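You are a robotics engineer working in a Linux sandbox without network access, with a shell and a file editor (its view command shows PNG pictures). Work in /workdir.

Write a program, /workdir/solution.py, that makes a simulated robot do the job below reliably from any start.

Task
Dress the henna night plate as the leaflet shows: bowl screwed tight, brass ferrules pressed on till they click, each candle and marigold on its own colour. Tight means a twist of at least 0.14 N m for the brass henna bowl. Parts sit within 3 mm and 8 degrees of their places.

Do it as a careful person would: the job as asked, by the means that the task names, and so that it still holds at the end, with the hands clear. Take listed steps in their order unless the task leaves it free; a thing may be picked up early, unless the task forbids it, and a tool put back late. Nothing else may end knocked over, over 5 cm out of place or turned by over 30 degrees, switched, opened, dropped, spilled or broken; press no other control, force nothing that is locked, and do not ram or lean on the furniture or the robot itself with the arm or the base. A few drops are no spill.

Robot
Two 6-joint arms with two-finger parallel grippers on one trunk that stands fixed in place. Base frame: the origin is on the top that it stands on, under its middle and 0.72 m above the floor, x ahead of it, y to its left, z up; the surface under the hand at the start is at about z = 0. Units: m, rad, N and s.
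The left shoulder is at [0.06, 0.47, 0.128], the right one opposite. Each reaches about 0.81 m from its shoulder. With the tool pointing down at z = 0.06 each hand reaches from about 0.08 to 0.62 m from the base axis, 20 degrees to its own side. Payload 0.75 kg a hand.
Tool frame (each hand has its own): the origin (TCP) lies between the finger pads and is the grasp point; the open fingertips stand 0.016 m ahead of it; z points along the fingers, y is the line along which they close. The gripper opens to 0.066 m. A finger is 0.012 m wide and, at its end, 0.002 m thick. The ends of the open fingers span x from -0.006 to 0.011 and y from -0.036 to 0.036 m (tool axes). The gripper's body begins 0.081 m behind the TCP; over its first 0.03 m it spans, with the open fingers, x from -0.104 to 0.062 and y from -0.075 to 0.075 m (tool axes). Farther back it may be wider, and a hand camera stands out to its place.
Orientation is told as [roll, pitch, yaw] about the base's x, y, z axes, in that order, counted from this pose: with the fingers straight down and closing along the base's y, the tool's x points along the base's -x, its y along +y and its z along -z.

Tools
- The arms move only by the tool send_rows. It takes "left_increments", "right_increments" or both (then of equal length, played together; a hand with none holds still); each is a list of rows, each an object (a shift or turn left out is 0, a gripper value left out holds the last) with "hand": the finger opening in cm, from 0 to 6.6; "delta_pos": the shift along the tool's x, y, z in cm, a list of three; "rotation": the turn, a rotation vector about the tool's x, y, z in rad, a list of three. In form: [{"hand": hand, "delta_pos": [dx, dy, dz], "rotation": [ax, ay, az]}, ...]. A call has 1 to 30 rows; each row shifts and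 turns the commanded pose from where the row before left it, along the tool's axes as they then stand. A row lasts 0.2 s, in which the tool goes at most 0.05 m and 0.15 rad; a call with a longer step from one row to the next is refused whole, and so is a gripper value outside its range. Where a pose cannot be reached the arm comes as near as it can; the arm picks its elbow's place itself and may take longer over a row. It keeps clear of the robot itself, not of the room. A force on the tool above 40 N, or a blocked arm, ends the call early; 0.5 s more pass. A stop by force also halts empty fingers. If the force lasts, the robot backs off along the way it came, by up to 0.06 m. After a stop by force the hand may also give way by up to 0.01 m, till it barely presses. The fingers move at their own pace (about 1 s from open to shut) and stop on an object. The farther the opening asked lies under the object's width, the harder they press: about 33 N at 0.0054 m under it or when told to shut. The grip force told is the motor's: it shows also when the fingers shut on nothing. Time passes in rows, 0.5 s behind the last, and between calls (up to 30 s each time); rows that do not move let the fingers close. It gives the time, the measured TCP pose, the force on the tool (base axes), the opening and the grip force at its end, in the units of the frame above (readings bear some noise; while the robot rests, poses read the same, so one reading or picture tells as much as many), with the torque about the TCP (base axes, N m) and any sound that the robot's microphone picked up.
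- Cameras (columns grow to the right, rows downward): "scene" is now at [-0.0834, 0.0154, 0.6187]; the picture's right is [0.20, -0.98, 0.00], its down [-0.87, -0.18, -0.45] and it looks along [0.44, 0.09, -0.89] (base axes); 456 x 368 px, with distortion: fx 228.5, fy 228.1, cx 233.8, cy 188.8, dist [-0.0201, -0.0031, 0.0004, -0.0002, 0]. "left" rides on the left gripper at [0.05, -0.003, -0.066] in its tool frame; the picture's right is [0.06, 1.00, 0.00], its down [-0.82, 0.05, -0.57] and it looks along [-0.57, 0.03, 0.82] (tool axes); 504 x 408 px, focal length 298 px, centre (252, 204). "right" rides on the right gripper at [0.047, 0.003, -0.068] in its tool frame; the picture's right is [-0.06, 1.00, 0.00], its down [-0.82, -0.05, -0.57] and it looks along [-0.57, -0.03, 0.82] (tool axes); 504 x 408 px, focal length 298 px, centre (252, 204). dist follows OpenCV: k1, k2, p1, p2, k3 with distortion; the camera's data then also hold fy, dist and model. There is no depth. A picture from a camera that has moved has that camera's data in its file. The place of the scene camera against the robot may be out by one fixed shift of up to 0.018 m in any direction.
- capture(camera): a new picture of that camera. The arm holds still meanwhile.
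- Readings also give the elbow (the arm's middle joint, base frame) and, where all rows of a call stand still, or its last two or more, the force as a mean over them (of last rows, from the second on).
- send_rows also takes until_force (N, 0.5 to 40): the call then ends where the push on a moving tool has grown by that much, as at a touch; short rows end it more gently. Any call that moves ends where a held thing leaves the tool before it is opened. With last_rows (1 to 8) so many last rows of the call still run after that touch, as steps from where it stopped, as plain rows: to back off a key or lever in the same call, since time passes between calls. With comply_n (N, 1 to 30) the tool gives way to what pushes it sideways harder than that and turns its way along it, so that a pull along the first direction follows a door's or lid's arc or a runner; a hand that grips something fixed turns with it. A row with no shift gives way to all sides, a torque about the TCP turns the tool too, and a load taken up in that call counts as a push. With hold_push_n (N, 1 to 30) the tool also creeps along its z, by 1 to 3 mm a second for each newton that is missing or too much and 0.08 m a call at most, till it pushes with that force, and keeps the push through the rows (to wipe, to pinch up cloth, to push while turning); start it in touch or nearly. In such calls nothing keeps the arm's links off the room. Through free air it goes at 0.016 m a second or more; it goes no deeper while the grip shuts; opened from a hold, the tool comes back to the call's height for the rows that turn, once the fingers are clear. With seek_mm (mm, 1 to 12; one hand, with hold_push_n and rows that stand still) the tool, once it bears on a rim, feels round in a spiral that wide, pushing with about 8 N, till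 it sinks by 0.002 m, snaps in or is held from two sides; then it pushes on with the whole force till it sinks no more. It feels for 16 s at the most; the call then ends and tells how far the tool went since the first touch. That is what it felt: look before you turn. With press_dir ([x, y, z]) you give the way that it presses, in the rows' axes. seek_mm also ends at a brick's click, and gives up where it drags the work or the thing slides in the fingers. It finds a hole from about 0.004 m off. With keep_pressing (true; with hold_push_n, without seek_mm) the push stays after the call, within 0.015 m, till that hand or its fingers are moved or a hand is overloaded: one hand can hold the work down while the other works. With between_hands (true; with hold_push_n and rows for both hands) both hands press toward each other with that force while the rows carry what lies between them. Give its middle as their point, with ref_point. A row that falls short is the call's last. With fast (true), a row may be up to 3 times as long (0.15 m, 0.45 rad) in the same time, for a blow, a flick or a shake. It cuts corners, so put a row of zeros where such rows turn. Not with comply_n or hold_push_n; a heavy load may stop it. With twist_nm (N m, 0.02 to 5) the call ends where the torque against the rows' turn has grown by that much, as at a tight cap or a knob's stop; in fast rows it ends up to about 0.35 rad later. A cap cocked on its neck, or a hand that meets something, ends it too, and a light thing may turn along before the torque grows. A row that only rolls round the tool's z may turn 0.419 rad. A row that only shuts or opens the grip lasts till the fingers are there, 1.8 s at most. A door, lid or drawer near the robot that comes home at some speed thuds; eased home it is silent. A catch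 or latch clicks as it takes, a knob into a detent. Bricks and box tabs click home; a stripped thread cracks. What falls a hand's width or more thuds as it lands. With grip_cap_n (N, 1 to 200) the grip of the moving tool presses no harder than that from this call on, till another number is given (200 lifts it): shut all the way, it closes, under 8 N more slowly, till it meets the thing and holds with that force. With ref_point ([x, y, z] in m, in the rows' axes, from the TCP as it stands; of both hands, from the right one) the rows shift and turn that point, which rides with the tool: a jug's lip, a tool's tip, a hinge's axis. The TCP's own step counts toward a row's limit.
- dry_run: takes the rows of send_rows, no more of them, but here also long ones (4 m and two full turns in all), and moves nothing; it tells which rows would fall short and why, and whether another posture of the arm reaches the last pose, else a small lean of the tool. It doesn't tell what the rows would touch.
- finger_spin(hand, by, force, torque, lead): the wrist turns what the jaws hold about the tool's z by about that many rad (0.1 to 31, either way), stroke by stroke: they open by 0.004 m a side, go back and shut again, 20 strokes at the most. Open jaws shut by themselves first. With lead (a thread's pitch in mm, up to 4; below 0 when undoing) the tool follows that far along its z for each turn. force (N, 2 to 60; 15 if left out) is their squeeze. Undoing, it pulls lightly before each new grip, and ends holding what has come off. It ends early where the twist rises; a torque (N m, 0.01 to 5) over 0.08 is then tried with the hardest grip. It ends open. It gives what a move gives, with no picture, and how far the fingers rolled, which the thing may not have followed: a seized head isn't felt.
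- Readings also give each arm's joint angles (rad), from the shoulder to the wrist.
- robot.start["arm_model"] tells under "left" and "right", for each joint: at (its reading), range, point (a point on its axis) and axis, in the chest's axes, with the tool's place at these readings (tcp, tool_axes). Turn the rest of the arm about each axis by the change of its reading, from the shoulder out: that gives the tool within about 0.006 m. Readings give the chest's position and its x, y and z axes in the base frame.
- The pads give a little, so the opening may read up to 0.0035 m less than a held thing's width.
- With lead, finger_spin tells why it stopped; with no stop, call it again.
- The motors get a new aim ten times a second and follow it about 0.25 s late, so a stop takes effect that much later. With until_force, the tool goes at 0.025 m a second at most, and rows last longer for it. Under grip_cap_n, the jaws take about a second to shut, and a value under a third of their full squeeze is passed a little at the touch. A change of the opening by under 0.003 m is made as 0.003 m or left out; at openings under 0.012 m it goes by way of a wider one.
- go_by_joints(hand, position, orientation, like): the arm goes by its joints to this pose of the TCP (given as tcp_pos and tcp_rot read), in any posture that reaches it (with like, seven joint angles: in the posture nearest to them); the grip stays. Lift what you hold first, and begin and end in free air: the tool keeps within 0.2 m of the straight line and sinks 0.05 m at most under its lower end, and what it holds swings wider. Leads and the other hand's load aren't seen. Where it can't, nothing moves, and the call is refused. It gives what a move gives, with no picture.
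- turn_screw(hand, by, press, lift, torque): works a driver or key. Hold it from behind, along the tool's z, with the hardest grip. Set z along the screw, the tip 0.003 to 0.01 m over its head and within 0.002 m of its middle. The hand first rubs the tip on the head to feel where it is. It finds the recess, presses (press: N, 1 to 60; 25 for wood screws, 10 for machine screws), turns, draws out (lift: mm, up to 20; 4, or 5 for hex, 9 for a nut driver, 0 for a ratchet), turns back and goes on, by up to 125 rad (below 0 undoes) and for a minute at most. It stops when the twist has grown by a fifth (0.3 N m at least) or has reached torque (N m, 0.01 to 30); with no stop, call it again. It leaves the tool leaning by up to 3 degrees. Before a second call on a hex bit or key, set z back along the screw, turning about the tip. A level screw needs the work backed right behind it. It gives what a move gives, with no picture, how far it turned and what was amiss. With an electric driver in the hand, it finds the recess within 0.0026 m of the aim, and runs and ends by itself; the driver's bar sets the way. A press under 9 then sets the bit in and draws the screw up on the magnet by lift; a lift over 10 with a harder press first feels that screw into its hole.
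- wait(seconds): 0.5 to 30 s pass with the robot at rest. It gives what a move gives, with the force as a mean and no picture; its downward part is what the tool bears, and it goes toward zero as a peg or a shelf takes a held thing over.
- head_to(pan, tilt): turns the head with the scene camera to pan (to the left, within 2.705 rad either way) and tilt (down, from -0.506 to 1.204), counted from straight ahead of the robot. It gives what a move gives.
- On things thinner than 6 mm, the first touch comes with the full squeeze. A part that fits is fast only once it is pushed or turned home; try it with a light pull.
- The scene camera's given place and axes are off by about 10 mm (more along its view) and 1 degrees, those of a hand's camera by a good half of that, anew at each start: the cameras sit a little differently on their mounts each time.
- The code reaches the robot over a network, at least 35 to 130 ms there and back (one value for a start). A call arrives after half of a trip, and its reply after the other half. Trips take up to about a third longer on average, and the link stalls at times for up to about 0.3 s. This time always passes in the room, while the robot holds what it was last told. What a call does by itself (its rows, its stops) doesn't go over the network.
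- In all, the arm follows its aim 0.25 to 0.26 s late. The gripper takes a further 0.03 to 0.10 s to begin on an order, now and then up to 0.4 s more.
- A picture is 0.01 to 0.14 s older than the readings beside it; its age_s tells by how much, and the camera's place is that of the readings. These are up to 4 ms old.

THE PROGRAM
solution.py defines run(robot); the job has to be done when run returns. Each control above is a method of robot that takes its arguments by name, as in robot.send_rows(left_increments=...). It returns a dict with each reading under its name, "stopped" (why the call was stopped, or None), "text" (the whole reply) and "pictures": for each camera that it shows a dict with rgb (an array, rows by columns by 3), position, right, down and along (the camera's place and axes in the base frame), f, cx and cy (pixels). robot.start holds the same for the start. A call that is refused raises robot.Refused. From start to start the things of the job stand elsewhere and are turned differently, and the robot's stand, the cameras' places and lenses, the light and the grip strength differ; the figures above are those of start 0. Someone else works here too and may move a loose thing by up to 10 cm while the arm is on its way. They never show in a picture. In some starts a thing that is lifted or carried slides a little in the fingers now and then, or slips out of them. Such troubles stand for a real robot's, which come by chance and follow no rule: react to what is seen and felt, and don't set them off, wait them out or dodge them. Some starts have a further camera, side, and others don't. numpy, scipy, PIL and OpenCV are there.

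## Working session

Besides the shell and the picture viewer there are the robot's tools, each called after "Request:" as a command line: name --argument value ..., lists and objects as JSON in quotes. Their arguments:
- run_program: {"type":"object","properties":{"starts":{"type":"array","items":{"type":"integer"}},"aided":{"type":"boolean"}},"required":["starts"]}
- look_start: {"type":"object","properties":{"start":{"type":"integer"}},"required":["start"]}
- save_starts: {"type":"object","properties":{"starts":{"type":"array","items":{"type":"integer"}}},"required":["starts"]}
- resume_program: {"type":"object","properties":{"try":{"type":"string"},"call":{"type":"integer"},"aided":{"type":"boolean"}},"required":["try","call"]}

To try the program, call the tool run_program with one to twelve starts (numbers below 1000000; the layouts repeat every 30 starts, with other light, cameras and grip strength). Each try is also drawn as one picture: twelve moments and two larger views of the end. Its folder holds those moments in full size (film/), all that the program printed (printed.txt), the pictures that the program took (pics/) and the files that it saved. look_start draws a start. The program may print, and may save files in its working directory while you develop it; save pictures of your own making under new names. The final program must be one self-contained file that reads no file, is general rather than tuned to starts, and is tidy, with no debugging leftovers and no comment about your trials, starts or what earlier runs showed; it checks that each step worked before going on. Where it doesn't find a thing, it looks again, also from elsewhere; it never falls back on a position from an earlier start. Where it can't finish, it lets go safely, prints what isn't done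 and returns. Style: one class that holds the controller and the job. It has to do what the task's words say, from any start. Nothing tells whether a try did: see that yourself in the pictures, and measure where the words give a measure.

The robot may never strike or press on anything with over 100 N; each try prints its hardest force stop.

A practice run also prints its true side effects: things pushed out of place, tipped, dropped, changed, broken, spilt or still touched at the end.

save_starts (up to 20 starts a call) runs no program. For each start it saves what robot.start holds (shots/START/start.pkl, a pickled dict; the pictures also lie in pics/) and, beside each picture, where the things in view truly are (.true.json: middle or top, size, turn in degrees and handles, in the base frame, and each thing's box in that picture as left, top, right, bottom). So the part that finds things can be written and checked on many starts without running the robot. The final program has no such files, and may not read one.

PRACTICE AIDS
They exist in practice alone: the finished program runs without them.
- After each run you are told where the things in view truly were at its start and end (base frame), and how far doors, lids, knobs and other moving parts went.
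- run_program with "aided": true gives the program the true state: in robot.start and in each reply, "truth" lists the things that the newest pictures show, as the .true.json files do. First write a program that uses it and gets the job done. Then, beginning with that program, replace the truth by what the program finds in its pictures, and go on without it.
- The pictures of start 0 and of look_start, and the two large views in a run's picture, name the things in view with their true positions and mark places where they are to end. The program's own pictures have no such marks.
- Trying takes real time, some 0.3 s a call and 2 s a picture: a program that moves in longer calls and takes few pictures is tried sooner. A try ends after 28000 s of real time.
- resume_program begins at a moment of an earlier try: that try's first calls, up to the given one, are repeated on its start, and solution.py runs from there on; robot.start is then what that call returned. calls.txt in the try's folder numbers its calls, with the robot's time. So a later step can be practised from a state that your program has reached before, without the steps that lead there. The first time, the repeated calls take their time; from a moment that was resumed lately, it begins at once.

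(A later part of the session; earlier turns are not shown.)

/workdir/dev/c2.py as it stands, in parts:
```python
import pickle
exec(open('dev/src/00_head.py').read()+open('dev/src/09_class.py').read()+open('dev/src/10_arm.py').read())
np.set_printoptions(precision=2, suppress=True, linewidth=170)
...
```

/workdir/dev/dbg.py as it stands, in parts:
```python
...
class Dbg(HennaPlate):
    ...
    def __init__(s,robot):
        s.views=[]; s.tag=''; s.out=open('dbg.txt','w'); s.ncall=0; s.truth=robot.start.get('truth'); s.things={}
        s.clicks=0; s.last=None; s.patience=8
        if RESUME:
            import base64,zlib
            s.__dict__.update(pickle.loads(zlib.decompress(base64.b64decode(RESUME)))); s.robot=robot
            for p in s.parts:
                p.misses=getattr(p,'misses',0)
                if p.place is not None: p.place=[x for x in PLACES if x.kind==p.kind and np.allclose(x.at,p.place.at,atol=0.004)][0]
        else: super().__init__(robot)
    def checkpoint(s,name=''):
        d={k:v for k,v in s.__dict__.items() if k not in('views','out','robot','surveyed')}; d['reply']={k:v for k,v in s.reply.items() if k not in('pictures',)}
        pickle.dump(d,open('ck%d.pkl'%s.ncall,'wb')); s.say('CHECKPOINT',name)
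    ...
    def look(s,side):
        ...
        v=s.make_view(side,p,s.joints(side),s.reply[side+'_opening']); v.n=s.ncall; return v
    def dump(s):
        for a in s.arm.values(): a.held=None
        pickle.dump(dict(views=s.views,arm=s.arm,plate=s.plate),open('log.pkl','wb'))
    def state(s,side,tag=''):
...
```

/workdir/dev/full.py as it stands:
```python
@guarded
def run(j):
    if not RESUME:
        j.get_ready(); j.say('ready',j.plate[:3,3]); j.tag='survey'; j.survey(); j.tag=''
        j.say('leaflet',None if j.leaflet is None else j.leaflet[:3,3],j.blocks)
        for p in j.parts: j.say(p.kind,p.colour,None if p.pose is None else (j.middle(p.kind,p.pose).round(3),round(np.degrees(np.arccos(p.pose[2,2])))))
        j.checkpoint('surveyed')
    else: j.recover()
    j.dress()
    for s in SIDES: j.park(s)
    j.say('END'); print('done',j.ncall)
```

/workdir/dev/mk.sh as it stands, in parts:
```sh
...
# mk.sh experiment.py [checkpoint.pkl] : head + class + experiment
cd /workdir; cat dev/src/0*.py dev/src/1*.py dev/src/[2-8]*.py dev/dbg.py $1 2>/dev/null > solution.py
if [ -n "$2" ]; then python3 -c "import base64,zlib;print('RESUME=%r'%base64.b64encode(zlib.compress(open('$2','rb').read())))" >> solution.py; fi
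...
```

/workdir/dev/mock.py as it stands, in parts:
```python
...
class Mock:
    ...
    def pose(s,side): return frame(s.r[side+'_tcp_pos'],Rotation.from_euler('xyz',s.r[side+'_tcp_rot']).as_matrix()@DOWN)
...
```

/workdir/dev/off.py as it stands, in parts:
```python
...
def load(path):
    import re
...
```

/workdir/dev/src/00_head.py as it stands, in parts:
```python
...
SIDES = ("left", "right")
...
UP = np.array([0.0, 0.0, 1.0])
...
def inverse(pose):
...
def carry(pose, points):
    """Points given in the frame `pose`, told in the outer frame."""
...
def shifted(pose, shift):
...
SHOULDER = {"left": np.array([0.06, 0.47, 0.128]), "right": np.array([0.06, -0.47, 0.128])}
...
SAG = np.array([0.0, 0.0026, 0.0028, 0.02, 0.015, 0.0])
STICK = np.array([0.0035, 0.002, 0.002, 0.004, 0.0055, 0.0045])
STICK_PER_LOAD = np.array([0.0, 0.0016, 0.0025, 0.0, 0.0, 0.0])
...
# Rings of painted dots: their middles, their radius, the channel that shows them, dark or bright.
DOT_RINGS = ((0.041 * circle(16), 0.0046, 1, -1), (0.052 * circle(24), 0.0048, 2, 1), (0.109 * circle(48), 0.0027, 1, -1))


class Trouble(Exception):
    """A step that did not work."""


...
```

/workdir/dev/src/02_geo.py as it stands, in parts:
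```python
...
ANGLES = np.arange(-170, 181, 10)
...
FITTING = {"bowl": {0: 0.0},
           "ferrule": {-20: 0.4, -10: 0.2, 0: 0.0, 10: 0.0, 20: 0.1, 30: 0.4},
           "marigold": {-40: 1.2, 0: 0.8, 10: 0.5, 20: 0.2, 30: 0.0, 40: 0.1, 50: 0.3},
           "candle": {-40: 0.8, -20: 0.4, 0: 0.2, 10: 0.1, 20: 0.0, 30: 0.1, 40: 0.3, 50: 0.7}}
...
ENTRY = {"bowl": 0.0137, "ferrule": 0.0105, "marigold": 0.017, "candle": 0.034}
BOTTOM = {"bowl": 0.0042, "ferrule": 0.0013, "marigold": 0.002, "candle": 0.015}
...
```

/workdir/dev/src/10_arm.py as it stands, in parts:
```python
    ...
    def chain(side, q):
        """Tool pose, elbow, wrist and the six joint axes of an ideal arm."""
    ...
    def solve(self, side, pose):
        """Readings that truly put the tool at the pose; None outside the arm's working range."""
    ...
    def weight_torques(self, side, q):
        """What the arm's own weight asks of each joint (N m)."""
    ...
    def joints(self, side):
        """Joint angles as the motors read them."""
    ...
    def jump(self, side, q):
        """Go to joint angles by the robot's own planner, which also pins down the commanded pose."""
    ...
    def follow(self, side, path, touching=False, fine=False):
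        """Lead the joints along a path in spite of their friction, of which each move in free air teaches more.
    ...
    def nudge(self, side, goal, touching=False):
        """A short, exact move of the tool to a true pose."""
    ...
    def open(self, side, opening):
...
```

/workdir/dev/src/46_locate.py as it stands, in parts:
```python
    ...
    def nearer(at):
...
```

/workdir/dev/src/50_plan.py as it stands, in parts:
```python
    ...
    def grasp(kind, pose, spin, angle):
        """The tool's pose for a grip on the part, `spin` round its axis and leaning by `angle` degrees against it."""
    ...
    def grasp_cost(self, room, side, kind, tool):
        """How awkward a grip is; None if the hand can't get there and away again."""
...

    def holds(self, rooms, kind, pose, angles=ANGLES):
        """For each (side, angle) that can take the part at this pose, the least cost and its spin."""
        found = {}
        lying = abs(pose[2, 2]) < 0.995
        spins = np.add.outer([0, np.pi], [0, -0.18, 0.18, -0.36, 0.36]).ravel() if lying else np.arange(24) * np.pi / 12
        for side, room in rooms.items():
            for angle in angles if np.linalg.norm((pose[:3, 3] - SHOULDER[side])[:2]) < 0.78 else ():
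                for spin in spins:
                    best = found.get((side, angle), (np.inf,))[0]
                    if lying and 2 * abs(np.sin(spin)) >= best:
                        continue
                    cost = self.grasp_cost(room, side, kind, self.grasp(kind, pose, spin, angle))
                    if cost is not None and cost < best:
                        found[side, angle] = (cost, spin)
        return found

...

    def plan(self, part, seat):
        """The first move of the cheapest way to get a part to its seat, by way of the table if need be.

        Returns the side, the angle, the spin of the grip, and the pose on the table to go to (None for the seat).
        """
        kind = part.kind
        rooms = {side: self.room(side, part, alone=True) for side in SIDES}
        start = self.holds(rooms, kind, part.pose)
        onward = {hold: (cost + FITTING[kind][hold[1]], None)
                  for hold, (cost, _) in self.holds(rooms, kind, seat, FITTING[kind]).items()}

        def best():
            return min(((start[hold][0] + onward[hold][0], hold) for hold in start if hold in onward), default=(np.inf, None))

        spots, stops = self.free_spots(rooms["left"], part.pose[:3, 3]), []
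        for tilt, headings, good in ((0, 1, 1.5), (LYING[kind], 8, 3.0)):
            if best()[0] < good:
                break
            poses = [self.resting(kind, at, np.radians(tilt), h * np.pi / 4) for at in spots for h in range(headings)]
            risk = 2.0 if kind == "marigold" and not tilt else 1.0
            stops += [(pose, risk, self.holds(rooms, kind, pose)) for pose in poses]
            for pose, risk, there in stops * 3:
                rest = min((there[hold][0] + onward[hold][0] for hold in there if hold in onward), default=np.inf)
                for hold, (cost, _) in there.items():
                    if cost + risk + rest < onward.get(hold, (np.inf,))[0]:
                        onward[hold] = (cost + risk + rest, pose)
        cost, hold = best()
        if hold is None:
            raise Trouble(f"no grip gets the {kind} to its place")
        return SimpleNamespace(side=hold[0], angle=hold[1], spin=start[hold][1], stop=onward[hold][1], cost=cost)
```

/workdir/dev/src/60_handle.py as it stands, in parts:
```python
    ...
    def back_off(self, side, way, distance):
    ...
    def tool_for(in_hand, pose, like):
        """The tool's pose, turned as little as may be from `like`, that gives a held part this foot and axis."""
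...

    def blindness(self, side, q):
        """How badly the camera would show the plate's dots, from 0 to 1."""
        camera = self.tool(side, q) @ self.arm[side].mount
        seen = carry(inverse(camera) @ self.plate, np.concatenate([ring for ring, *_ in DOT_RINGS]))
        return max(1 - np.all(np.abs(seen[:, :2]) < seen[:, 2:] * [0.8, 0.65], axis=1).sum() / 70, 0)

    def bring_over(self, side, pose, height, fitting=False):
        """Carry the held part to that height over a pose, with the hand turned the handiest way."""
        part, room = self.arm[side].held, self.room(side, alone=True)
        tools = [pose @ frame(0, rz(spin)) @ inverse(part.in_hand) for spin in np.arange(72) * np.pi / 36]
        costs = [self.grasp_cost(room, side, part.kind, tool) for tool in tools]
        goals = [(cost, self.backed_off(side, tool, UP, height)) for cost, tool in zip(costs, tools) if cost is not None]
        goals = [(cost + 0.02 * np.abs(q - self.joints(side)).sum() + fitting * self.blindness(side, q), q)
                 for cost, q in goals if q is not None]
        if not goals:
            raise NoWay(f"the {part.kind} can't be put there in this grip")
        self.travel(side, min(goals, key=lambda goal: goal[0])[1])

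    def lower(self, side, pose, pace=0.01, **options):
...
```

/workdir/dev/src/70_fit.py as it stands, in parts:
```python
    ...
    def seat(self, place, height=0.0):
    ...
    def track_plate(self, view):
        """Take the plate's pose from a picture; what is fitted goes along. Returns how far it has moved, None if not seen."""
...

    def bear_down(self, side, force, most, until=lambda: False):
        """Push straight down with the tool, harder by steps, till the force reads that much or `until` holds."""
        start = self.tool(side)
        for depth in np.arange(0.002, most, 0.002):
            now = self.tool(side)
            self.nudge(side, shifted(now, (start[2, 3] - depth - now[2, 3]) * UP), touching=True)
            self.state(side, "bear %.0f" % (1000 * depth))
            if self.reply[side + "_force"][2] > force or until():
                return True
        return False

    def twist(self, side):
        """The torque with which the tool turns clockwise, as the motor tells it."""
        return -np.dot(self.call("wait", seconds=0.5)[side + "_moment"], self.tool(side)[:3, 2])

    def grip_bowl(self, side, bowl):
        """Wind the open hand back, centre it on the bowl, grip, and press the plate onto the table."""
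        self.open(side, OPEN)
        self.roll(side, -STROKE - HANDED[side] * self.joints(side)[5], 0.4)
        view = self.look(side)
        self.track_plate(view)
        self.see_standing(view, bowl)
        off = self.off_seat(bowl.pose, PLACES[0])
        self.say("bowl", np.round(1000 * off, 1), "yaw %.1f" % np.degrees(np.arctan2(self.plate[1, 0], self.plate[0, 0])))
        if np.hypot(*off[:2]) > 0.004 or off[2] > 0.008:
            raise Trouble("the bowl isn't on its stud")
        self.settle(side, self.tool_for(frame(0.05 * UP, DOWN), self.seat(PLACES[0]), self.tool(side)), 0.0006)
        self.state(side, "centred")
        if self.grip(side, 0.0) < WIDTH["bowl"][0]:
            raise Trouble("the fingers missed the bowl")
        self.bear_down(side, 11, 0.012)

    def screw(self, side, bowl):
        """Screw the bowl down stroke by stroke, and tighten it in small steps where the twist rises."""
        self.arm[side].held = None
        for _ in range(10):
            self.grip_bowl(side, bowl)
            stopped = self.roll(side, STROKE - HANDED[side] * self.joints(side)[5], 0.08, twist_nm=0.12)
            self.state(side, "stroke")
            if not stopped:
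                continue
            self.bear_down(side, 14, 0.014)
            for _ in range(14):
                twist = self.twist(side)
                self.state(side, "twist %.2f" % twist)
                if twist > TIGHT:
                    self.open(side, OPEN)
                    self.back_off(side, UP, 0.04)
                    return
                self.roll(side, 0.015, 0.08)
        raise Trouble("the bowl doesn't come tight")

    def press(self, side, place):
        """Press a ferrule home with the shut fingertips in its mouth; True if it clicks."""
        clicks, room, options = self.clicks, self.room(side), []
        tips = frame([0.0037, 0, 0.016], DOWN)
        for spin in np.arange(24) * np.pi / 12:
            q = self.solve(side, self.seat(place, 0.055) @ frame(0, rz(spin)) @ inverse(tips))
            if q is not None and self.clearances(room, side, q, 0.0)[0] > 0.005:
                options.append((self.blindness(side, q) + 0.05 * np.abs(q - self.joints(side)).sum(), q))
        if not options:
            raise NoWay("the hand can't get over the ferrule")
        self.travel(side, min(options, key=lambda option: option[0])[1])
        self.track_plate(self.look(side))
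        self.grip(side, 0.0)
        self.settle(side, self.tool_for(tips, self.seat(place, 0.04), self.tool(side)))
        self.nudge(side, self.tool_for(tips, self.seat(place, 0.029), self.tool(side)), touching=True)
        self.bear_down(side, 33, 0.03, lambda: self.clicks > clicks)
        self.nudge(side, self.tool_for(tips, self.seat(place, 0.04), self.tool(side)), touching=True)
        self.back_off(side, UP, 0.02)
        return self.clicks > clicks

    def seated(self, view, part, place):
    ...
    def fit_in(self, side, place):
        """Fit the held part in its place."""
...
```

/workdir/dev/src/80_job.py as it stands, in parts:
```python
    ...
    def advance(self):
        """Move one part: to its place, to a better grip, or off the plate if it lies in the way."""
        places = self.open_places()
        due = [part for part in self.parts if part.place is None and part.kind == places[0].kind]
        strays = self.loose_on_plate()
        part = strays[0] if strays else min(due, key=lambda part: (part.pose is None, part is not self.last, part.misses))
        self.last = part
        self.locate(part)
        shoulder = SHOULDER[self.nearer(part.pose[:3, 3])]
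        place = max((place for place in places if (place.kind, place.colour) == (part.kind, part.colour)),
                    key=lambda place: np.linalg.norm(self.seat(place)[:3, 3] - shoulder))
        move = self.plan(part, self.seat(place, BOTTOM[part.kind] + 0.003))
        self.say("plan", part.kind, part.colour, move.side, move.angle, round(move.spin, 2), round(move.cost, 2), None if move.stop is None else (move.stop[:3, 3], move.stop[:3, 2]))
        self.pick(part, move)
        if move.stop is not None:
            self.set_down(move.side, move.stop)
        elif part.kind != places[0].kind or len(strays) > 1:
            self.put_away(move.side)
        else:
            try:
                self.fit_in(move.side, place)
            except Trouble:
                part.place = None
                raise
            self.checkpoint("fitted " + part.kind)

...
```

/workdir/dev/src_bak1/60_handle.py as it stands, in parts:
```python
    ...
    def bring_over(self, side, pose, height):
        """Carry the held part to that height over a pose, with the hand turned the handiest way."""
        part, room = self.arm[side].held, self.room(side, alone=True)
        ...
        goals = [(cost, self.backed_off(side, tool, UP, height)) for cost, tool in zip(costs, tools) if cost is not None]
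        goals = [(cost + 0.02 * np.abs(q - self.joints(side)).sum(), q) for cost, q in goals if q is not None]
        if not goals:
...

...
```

View /workdir/runs/026_start1/film.png

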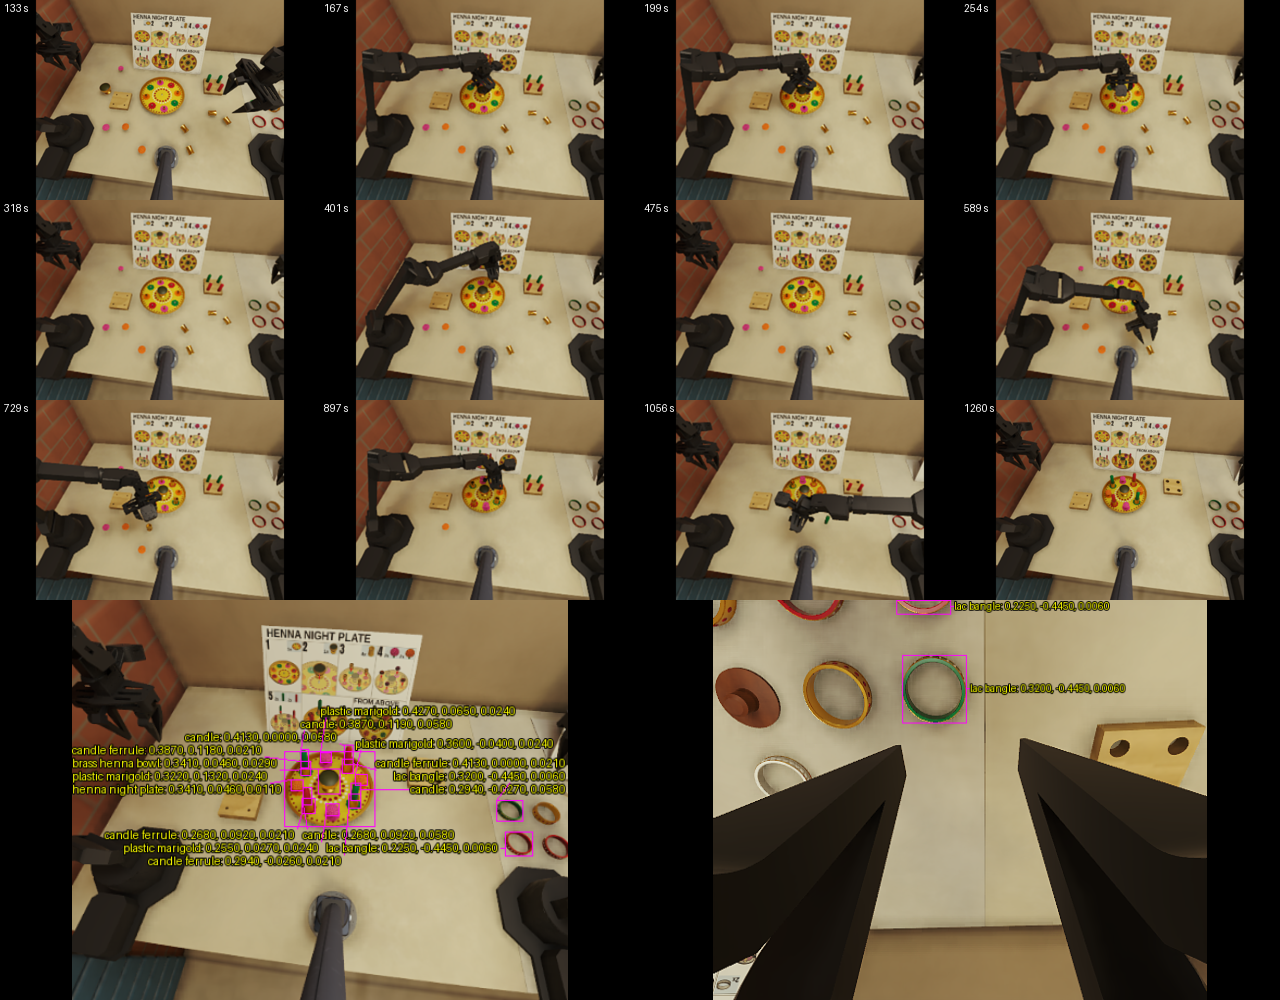

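```bash
cd /workdir && grep -v -E " (held|standing|at|shut|near|down) " runs/026_start1/dbg.txt | cut -c1-150 | sed -n 176,330p
```

```text
#570 t919 over rel [ 0.9 -0.1 20. ] [-0.  0.] F [-4.2, 8.2, 0.5] 
#571 t920 z17.4 rel [ 0.3 -0.9 17.6] [0.2 0.2] F [0.3, 0.1, 2.8] 
#572 t921 z14.7 rel [-0.1 -0.5 15.3] [0.2 0.3] F [0.9, 0.5, 3.1] 
#573 t922 z12.0 rel [ 0.  -0.6 12.6] [0.1 0.4] F [0.3, -1.3, 3.8] 
#574 t923 z9.8 rel [ 0.  -0.5  9.7] [-0.1  0.4] F [-0.1, -0.7, 2.1] 
#575 t923 z7.1 rel [-0.3 -0.6  6.9] [-0.1  0.4] F [0.6, -0.8, 3.0] 
#576 t924 z4.3 rel [-0.2 -0.6  4.3] [-0.1  0.4] F [0.9, -0.1, 3.1] 
#577 t925 z1.5 rel [-0.3 -0.5  2.5] [-0.1  0.4] F [0.2, 1.2, 6.3] 
#578 t925 no plate 6
#578 t925 sunk rel [ 0.9 -0.5  2.6] [-1.4  0.4] F [0.2, 1.2, 6.3] 
#581 t929 plate [-0.5 -0.2 -0.4] moved 1.0 8
#581 t929 seated marigold [ 0.7 -0.4  1. ] [-0.  -0.9] ([0.36, -0.04, 0.024], -75.0, 0)
#581 t929 CHECKPOINT fitted marigold
#586 t937 inspect marigold orange [0.122  0.206  0.0257] -> [0.1218 0.206  0.0258] [-0.0007 -0.0016  1.    ] q 0.68 ([0.118, 0.207, 0.018], -28.0, 0)
#586 t937 plan marigold orange left 30 4.19 0.25 None
#596 t953 plate [0.4 0.1 0.6] moved 1.2 33
#597 t955 over rel [ 0.1  0.4 24.3] [0.2 0.1] F [0.3, -1.5, 3.6] 
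#598 t955 plate [ 0.3 -0.1  0.6] moved 0.9 26
#603 t959 over rel [ 0.8  0.2 19.5] [-0.3 -0. ] F [-4.6, 3.7, -0.1] 
#604 t960 z17.0 rel [ 1.   0.1 16.9] [-0.2 -0.2] F [0.9, -1.0, 3.1] 
#605 t961 z14.5 rel [ 0.6 -0.1 15. ] [-0.1 -0.3] F [1.1, -0.6, 3.7] 
#606 t962 z12.0 rel [ 0.5 -0.4 11.5] [-0.1 -0.3] F [-0.1, -0.4, 4.0] 
#607 t963 z8.2 rel [ 0.4 -0.2  7.7] [-0.2 -0.1] F [0.5, 0.1, 3.8] 
#608 t964 z4.8 rel [ 0.2 -0.1  4.8] [-0.1 -0.1] F [0.0, -0.7, 3.7] 
#609 t965 z1.5 rel [ 0.3 -0.4  2.4] [-0.1 -0.2] F [-0.7, 0.7, 5.3] 
#610 t965 plate [ 0.1  0.1 -0.5] moved 0.6 21
#610 t965 sunk rel [ 0.7 -0.2  2.9] [-0.3 -0.2] F [-0.7, 0.7, 5.3] 
#613 t968 plate [-0.3 -0.  -0.2] moved 0.5 38
#613 t968 seated marigold [-0.3 -0.3  0.6] [-0.1  0. ] ([0.322, 0.132, 0.024], 15.0, 0)
#613 t968 CHECKPOINT fitted marigold
#619 t979 inspect candle green [ 0.4419 -0.2601  0.0393] -> [ 0.442  -0.2603  0.0399] [-0.0081 -0.0087  0.9999] q 0.59 ([0.445, -0.255, 0.039], 180.0,
#619 t979 plan candle green right 30 0.0 0.42 None
#628 t991 TROUBLE the candle can't be put there in this grip
#628 t991 CHECKPOINT trouble
#641 t1015 inspect candle green [ 0.4432 -0.201   0.04  ] -> [ 0.443  -0.2005  0.0397] [-0.0009  0.0018  1.    ] q 0.62 ([0.445, -0.195, 0.039], 180.0
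#641 t1015 plan candle green right 30 0.0 0.42 None
#650 t1033 no plate None
#652 t1036 plate [0.2 0.5 0.2] moved 0.6 34
#654 t1040 no plate None
#656 t1043 plate [ 0.2 -0.1 -0. ] moved 0.3 33
#658 t1046 no plate None
#660 t1050 plate [-0.  -0.2  0.2] moved 0.4 32
#660 t1050 TROUBLE the plate doesn't show under the hand
#660 t1050 CHECKPOINT trouble
#673 t1070 inspect candle red [ 0.3833 -0.2     0.0401] -> [ 0.3826 -0.1994  0.0398] [ 0.0001 -0.002   1.    ] q 0.75 ([0.385, -0.195, 0.039], 180.0, 
#673 t1070 plan candle red right 20 1.05 0.07 None
#684 t1090 plate [-0.1  0.5 -0.1] moved 0.6 35
#685 t1091 over rel [ 0.4 -0.6 42. ] [0.1 0.4] F [-0.7, 1.9, 2.8] 
#686 t1091 plate [-0.1 -0.2 -0.1] moved 0.3 33
#687 t1093 over rel [ 0.  -0.1 36.9] [0.2 0.3] F [0.4, 2.3, 4.3] 
#688 t1094 z34.2 rel [-0.3  0.6 32.9] [0.4 0. ] F [-1.5, -6.0, 0.2] 
#689 t1094 z31.6 rel [-0.3  0.5 32.9] [0.4 0. ] F [-1.9, -3.9, -0.4] 
#690 t1095 z29.0 rel [-0.5  0.4 32.5] [0.4 0. ] F [-0.3, 3.3, 3.2] 
#691 t1095 plate [ 0.  -0.   0.2] moved 0.3 29
#691 t1095 sunk rel [-0.7  1.6 31.8] [ 0.9 -2.2] F [-0.3, 3.3, 3.2] 
#693 t1097 over rel [ 0.4 -0.3 41.6] [0.2 0. ] F [5.2, 18.9, 1.7] 
#694 t1097 plate [-0.1  0.  -0.1] moved 0.3 33
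#699 t1102 over rel [ 0.1 -0.5 35.9] [ 0.  -0.1] F [-1.2, -4.2, 2.3] 
#700 t1103 z32.4 rel [-0.4 -0.5 27.1] [ 0.3 -0.2] F [1.5, 4.4, 3.2] 
#701 t1104 z29.0 rel [-0.7 -0.7 27.4] [ 0.6 -0.3] F [-2.9, -7.8, -0.7] 
#702 t1105 z24.2 rel [-0.7 -0.2 22.7] [ 0.6 -0.4] F [2.1, 7.9, 3.5] 
#703 t1106 z21.0 rel [-0.6 -0.1 19.7] [ 0.6 -0.4] F [2.1, 9.2, 3.4] 
#704 t1106 z17.7 rel [-0.5 -0.3 18.8] [ 0.6 -0.2] F [1.4, 11.1, 9.9] 
#705 t1107 z14.5 rel [-0.2 -0.3 16.9] [0.5 0.2] F [-1.0, 0.5, 10.6] 
#706 t1107 plate [ 0.2 -0.2 -0.3] moved 0.4 23
#706 t1107 sunk rel [-0.7  3.5 16.6] [ 1.3 -4. ] F [-1.0, 0.5, 10.6] 
#709 t1110 plate [0.  0.1 0.3] moved 0.4 38
#709 t1110 seated candle [0.3 0.9 1.3] [-0.7 -0.6] ([0.268, 0.092, 0.058], 146.0, 0)
#709 t1110 CHECKPOINT fitted candle
#714 t1120 inspect candle red [ 0.3819 -0.2602  0.0394] -> [ 0.382  -0.2596  0.04  ] [-0.0026  0.0021  1.    ] q 0.75 ([0.385, -0.255, 0.039], 180.0, 
#714 t1120 plan candle red right 20 0.52 0.06 None
#724 t1139 plate [0.1 0.2 0.7] moved 1.0 23
#726 t1141 over rel [-0.8  2.3 39.4] [ 0.2 -0.7] F [2.8, 2.2, -3.5] 
#727 t1141 plate [-1.7 -1.2 -1.3] moved 2.7 24
#732 t1146 over rel [-0.4  0.8 35.8] [ 0.1 -0.1] F [-9.6, -10.8, -1.7] 
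#733 t1146 z32.4 rel [ 1.  -0.5 35.6] [-0.4  0.1] F [7.6, 8.1, 12.3] 
#734 t1146 plate [1.1 0.8 0.9] moved 1.8 23
#734 t1146 sunk rel [-0.6  1.7 34.8] [ 0.7 -1.1] F [7.6, 8.1, 12.3] 
#737 t1149 over rel [ 1.7  0.4 42.8] [-0.2  0.1] F [10.5, 11.1, -0.1] 
#738 t1149 plate [ 0.3  0.2 -0.3] moved 0.6 25
#739 t1151 over rel [ 1.  -0.  35.4] [0.  0.1] F [-1.0, -0.5, 1.2] 
#740 t1152 z32.2 rel [ 0.5 -0.4 34.2] [0.1 0.1] F [1.9, 0.9, 7.2] 
#741 t1152 z29.0 rel [ 0.4 -0.5 29.2] [0.3 0. ] F [1.7, 0.6, 3.8] 
#742 t1153 z26.3 rel [ 0.4 -0.2 26.2] [ 0.3 -0.1] F [1.3, 0.2, 3.6] 
#743 t1154 z23.3 rel [ 0.2 -0.4 23.3] [ 0.3 -0.1] F [0.6, 0.8, 3.7] 
#744 t1155 z20.4 rel [ 0.1 -0.7 21. ] [0.3 0. ] F [0.9, 0.7, 3.8] 
#745 t1156 z17.4 rel [-0.1 -0.6 17.3] [0.4 0. ] F [1.3, 1.1, 2.8] 
#746 t1156 z14.5 rel [ 0.1 -0.5 16.6] [ 0.2 -0.1] F [4.7, 3.1, 11.6] 
#747 t1156 plate [-0.1  0.2  0.2] moved 0.4 25
#747 t1156 sunk rel [-3.4 -0.4 15.5] [ 5.1 -0. ] F [4.7, 3.1, 11.6] 
#750 t1160 plate [ 0.2 -0.1  0. ] moved 0.3 33
#750 t1160 seated candle [-1.2 -0.3  0.9] [-0.4 -0.3] ([0.413, 0.0, 0.058], -103.0, 0)
#750 t1160 CHECKPOINT fitted candle
#755 t1168 inspect candle green [ 0.1804 -0.0817  0.0409] -> [ 0.1802 -0.0831  0.0399] [ 0.0032 -0.0001  1.    ] q 0.51 ([0.181, -0.081, 0.039], -135.
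#755 t1168 plan candle green left 20 4.97 0.06 None
#768 t1196 plate [-0.  -0.9 -0.3] moved 1.0 22
#769 t1197 over rel [ 0.1 -0.8 41.8] [-0.1  0.2] F [0.2, -0.4, 3.1] 
#770 t1197 plate [-0.2  0.4  0.2] moved 0.5 25
#771 t1198 over rel [ 0.1 -0.3 36.3] [0.  0.1] F [0.9, -0.6, 1.6] 
#772 t1199 z33.9 rel [ 0.1 -0.  33.3] [-0.  -0.1] F [0.0, -0.8, 2.4] 
#773 t1200 z31.4 rel [-0.4 -0.1 31.5] [-0.  -0.1] F [-0.1, -0.9, 3.0] 
#774 t1201 z29.0 rel [-0.4 -0.  28.4] [-0.1 -0.2] F [0.6, -0.2, 3.3] 
#775 t1202 z25.0 rel [-0.2 -0.4 24.3] [-0.1 -0.2] F [-0.8, 0.3, 4.1] 
#776 t1202 z21.5 rel [-0.3 -0.4 21.1] [-0.1 -0.2] F [0.0, 0.3, 3.4] 
#777 t1203 z18.0 rel [-0.3 -0.4 17.8] [-0.2 -0.2] F [-0.7, 0.5, 3.5] 
#778 t1204 z14.5 rel [-0.2 -0.4 15.5] [-0.  -0.2] F [0.0, -0.2, 7.2] 
#779 t1204 plate [ 0.2 -0.  -0.4] moved 0.6 26
#779 t1204 sunk rel [ 1.2 -0.3 15.9] [-1.6 -0.1] F [0.0, -0.2, 7.2] 
#782 t1208 plate [-0.1 -0.1 -0.2] moved 0.4 36
#782 t1208 seated candle [ 2.1 -0.3  0.6] [ 0.1 -0.5] ([0.387, 0.118, 0.021], -101.0, 0)
#782 t1208 CHECKPOINT fitted candle
#787 t1217 inspect candle green [0.1476 0.0766 0.0409] -> [0.1477 0.0766 0.04  ] [0.005 0.003 1.   ] q 0.49 ([0.147, 0.078, 0.039], -100.0, 0)
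#787 t1217 plan candle green right 20 1.31 0.06 None
#799 t1242 plate [0.  0.2 0.4] moved 0.6 29
#800 t1243 over rel [ 0.4  0.1 40.9] [-0.1  0.2] F [-0.1, 2.0, 3.7] 
#801 t1243 plate [ 0.4 -0.3  0.2] moved 0.6 26
#804 t1246 over rel [ 0.2  0.1 36.8] [-0.1 -0. ] F [4.8, 9.7, -0.8] 
#805 t1247 z34.2 rel [-0.  -0.4 34.5] [-0.1  0.1] F [1.7, 0.5, 2.8] 
#806 t1248 z31.6 rel [ 0.3 -0.5 32.1] [-0.   0.1] F [1.3, 1.6, 3.1] 
#807 t1249 z29.0 rel [ 0.6 -0.7 30. ] [-0.1  0.1] F [0.5, -0.2, 3.5] 
#808 t1250 z26.9 rel [ 0.6 -0.6 27.8] [-0.1  0.1] F [0.5, -0.3, 3.5] 
#809 t1250 z23.8 rel [ 0.6 -0.5 24.7] [-0.   0.1] F [0.5, 0.2, 2.9] 
#810 t1251 z20.7 rel [ 0.4 -0.3 21.4] [-0.   0.1] F [0.6, -0.3, 3.6] 
#811 t1252 z17.6 rel [ 0.4 -0.3 17.8] [-0.   0.1] F [0.6, 0.4, 3.4] 
#812 t1253 z14.5 rel [ 0.4 -0.4 15.7] [-0.   0.1] F [0.5, -0.6, 6.9] 
#813 t1253 plate [-0.2  0.3 -0.1] moved 0.6 17
#813 t1253 sunk rel [ 0.1 -0.8 15.9] [-0.1  0.6] F [0.5, -0.6, 6.9] 
#816 t1256 plate [-0.1 -0.1 -0.1] moved 0.3 34
#816 t1256 seated candle [-0.8  0.1  0.4] [-0.6 -0.1] ([0.294, -0.027, 0.058], -118.0, 0)
#816 t1256 CHECKPOINT fitted candle
#817 t1260 END
```

```bash
cd /workdir && cat > dev/t12.py <<'EOF'
exec(open('/workdir/dev/off.py').read())
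j,V,view=load('/workdir/runs/'+sys.argv[1])
for d in V:
    if d['n'] in map(int,sys.argv[2:]): print(d['n'],d['side'],d['held'] and d['held'][0],d['q'],j.weight_torques(d['side'],d['q']))
print({s:j.arm[s].lead for s in SIDES})
EOF
python3 dev/t12.py 026_start1 211 298 362 428 475 510 544 598 650 686 727 770 801; sed -n 545,552p runs/026_start1/calls.txt | cut -c1-400; python3 dev/sv.py 026_start1 s0.75 544 650 686 727
```

```text
211 left ferrule [ 0.9427  0.8029  0.931  -0.089   1.2973  0.4918] [ 0.      8.5895  3.5335  0.1118  0.1802 -0.0031]
298 right ferrule [ 1.1218  0.6231  1.2592 -0.0213  1.2449  0.0837] [ 0.      7.7537  3.3614  0.0221  0.1286 -0.0023]
362 left ferrule [ 0.8167  0.496   1.4783 -0.0107  1.196  -1.137 ] [ 0.      6.9892  3.1527 -0.0931  0.0298  0.0026]
428 left ferrule [ 1.0516  0.3764  1.6809 -0.0066  1.1217  0.4992] [ 0.      6.3371  3.0805  0.0538  0.0783 -0.0027]
475 left marigold [ 0.6608  0.8965  0.7911  0.4863  1.6367 -1.8525] [ 0.      8.567   3.2287 -0.4236 -0.1506  0.0046]
510 left marigold [ 1.3681  0.5197  1.4977 -0.6186  1.2122  1.8209] [ 0.      6.9995  3.0541  0.4329 -0.1274 -0.0015]
544 left marigold [ 0.9556  0.6354  1.2729  0.3112  0.8447 -0.668 ] [ 0.      8.0136  3.5711 -0.1995  0.3275  0.0013]
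598 left marigold [ 0.7611  0.167   2.063   0.5948  0.5936 -1.0327] [ 0.      5.1671  3.0322 -0.2179  0.1934  0.0066]
650 right candle [ 1.083   0.9446  0.509  -0.0451  1.1746  0.061 ] [ 0.      9.285   3.8198  0.0341  0.4469 -0.0018]
686 right candle [ 1.2968  0.7892  0.7676 -0.2183  1.3472  0.809 ] [0.     8.6509 3.6398 0.2279 0.239  0.002 ]
727 right candle [ 0.8396  0.7752  0.7925  0.2823  1.4083 -1.0891] [ 0.      8.5296  3.5656 -0.2912  0.1631 -0.0014]
770 left candle [ 0.7286  0.3076  1.5851  0.2375  1.0327 -0.8317] [ 0.      6.3633  3.4615 -0.2061  0.2171  0.0002]
801 right candle [ 1.1135  0.2956  1.6051 -0.0552  0.8575  0.0997] [ 0.      6.4231  3.585   0.0348  0.3709 -0.0018]
{'left': array([[-0.001 , -0.0032,  0.0043,  0.0017,  0.0046, -0.0008],
       [-0.0001,  0.001 , -0.002 , -0.0016,  0.0003, -0.0037]]), 'right': array([[-0.0006, -0.0027,  0.0017, -0.0011,  0.0099, -0.    ],
       [-0.0006,  0.0004, -0.0037, -0.0002,  0.0015,  0.0005]])}
545 899.6 s go_by_joints
546 900.5 s go_by_joints
547 901.4 s go_by_joints
548 902.2 s go_by_joints
549 903.1 s go_by_joints
550 904.0 s go_by_joints
551 904.8 s go_by_joints
552 905.7 s go_by_joints
```

View /workdir/dev/a.png

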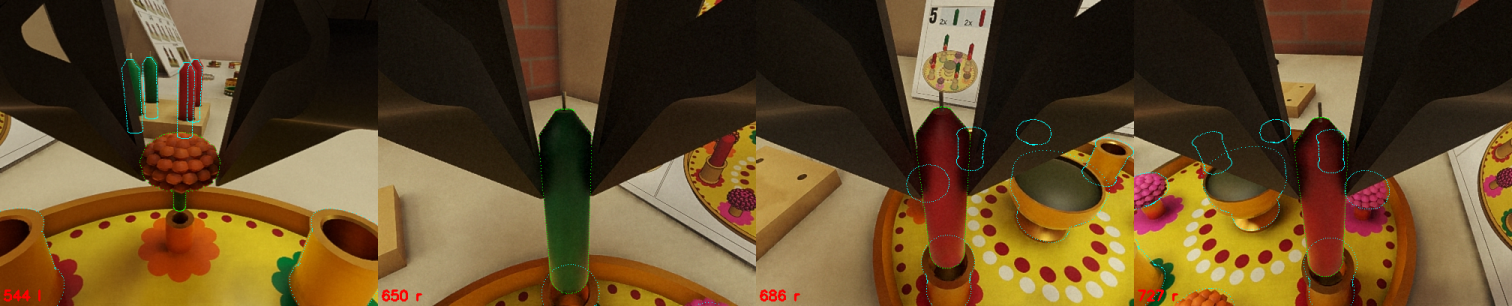

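```bash
cd /workdir && python3 - <<'EOF'
def sub(path, old, new, count=1):
    s=open(path).read(); assert s.count(old)>=1, (path, old); open(path,'w').write(s.replace(old,new,count))
P='dev/src/50_plan.py'
sub(P,'''    def holds(self, rooms, kind, pose, angles=ANGLES):
        """For each (side, angle) that can take the part at this pose, the least cost and its spin."""
''','''    def blindness(self, side, q):
        """How badly the camera would show the plate's dots below the fingers, from 0 to 1."""
        seen = carry(inverse(self.tool(side, q) @ self.arm[side].mount) @ self.plate, DOTS)
        u, v = (seen[:, :2] / np.maximum(seen[:, 2:], 1e-3)).T
        return max(1 - ((np.abs(u) < 0.8) & (v > -0.64) & (v < -0.1)).sum() / 32, 0)

    def fitting_cost(self, room, side, kind, tool):
        """Like `grasp_cost`, for fitting a part: that takes a bent arm and the plate in sight."""
        cost = self.grasp_cost(room, side, kind, tool)
        q = None if cost is None else self.solve(side, shifted(tool, (ENTRY[kind] - BOTTOM[kind] + 0.005) * UP))
        if q is None or self.blindness(side, q) > 0.7:
            return None
        return cost + 2.5 * self.blindness(side, q) ** 2 + 3 * max(1.0 - q[2], 0)

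    def holds(self, rooms, kind, pose, fitting=False):
        """For each (side, angle) that can take or fit the part at this pose, the least cost and its spin."""
        angles, cost_of = (FITTING[kind], self.fitting_cost) if fitting else (ANGLES, self.grasp_cost)
''')
sub(P,'''cost = self.grasp_cost(room, side, kind, self.grasp(kind, pose, spin, angle))''','''cost = cost_of(room, side, kind, self.grasp(kind, pose, spin, angle))''')
sub(P,'''    def plan(self, part, seat):
        """The first move of the cheapest way to get a part to its seat, by way of the table if need be.

        Returns the side, the angle, the spin of the grip, and the pose on the table to go to (None for the seat).
''','''    def plan(self, part, places):
        """The first move of the cheapest way to get a part to one of the places, by way of the table if need be.

        Returns the side, the angle and the spin of the grip, and either the place or a stop on the table.
''')
sub(P,'''        onward = {hold: (cost + FITTING[kind][hold[1]], None)
                  for hold, (cost, _) in self.holds(rooms, kind, seat, FITTING[kind]).items()}
''','''        onward = {}
        for place in places:
            for hold, (cost, _) in self.holds(rooms, kind, self.seat(place, BOTTOM[kind] + 0.003), True).items():
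                if cost + FITTING[kind][hold[1]] < onward.get(hold, (np.inf,))[0]:
                    onward[hold] = (cost + FITTING[kind][hold[1]], place, None)
''')
sub(P,'''onward[hold] = (cost + risk + rest, pose)''','''onward[hold] = (cost + risk + rest, None, pose)''')
sub(P,'''spin=start[hold][1], stop=onward[hold][1], cost=cost)''','''spin=start[hold][1], place=onward[hold][1], stop=onward[hold][2], cost=cost)''')
sub('dev/src/00_head.py','''

class Trouble(''','''DOTS = np.concatenate([ring for ring, *_ in DOT_RINGS])


class Trouble(''')
sub('dev/src/00_head.py','''0.0027, 1, -1))
DOTS''','''0.0027, 1, -1))
DOTS''')
H='dev/src/60_handle.py'
s=open(H).read(); a=s.index('    def blindness'); b=s.index('    def bring_over'); open(H,'w').write(s[:a]+s[b:])
sub(H,''' + fitting * self.blindness(side, q), q)
                 for cost''',''', q) for cost''')
sub(H,'''costs = [self.grasp_cost(room, side, part.kind, tool) for tool in tools]''','''costs = [(self.fitting_cost if fitting else self.grasp_cost)(room, side, part.kind, tool) for tool in tools]''')
J='dev/src/80_job.py'
sub(J,'''        shoulder = SHOULDER[self.nearer(part.pose[:3, 3])]
        place = max((place for place in places if (place.kind, place.colour) == (part.kind, part.colour)),
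                    key=lambda place: np.linalg.norm(self.seat(place)[:3, 3] - shoulder))
        move = self.plan(part, self.seat(place, BOTTOM[part.kind] + 0.003))
''','''        move = self.plan(part, [place for place in places if (place.kind, place.colour) == (part.kind, part.colour)])
''')
sub(J,'self.fit_in(move.side, place)','self.fit_in(move.side, move.place)')
F='dev/src/70_fit.py'
s=open(F).read(); a=s.index('    def bear_down'); b=s.index('    def twist')
s=s[:a]+'''    def bear_down(self, side, force, until=lambda: False):
        """Push straight down on what the tool stands on, harder by steps, till the force reads that much or `until` holds.

        Each joint is commanded ahead by what it gives under the push, so that the tool doesn't skid.
        """
        q, command = self.joints(side), self.arm[side].command.copy()
        tool, elbow, wrist, axes = self.chain(side, q)
        levers = tool[:3, 3] - np.array([SHOULDER[side]] * 2 + [elbow] + [wrist] * 3)
        give = SAG * np.einsum("ij,ij->i", axes, np.cross(levers, -UP))
        command[1:3] = (q - SAG * self.weight_torques(side, q))[1:3]
        command[1] += STICK[1] + STICK_PER_LOAD[1] * self.weight_torques(side, q)[1]
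        for push in np.arange(5, 1.6 * force + 6, 3.5):
            if self.jump(side, command + push * give):
                break
            self.state(side, "bear %.0f" % push)
            if self.reply[side + "_force"][2] > force or until():
                break

'''+s[b:]
s=s.replace('self.bear_down(side, 11, 0.012)','self.bear_down(side, 11)').replace('self.bear_down(side, 14, 0.014)','self.bear_down(side, 14)')
s=s.replace('''        self.nudge(side, self.tool_for(tips, self.seat(place, 0.029), self.tool(side)), touching=True)
        self.bear_down(side, 33, 0.03, lambda: self.clicks > clicks)
''','''        for height in (0.031, 0.026, 0.023):
            self.nudge(side, self.tool_for(tips, self.seat(place, height), self.tool(side)), touching=True)
            self.state(side, "tips")
        self.bear_down(side, 35, lambda: self.clicks > clicks)
''')
s=s.replace('''        self.back_off(side, UP, 0.02)
        return self.clicks > clicks''','''        self.back_off(side, UP, 0.02)
        self.track_plate(self.look(side))
        return self.clicks > clicks''')
open(F,'w').write(s)
D='dev/dbg.py'
sub(D,"    def dump(s):","""    def follow(s,side,path,touching=False,fine=False):
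        q0=s.joints(side); c0=s.arm[side].command.copy()
        try: super().follow(side,path,touching,fine)
        finally: s.moves.append(dict(n=s.ncall,side=side,fine=fine,touching=touching,q0=q0,c0=c0,goal=path[-1],last=path[-2] if len(path)>1 else q0,c1=s.arm[side].command.copy(),q1=s.joints(side),held=s.arm[side].held and s.arm[side].held.kind,F=s.reply[side+'_force'],M=s.reply[side+'_moment']))
    def dump(s):""")
sub(D,"dict(views=s.views,arm=s.arm,plate=s.plate)","dict(views=s.views,arm=s.arm,plate=s.plate,moves=s.moves)")
sub(D,"s.views=[];","s.views=[]; s.moves=[];")
sub(D,"not in('views','out'","not in('moves','views','out'")
EOF
sed -n '/DOT_RINGS =/,/class Trouble/p' dev/src/00_head.py; dev/mk.sh dev/full.py
```

```text
DOT_RINGS = ((0.041 * circle(16), 0.0046, 1, -1), (0.052 * circle(24), 0.0048, 2, 1), (0.109 * circle(48), 0.0027, 1, -1))
DOTS = np.concatenate([ring for ring, *_ in DOT_RINGS])


class Trouble(Exception):
```

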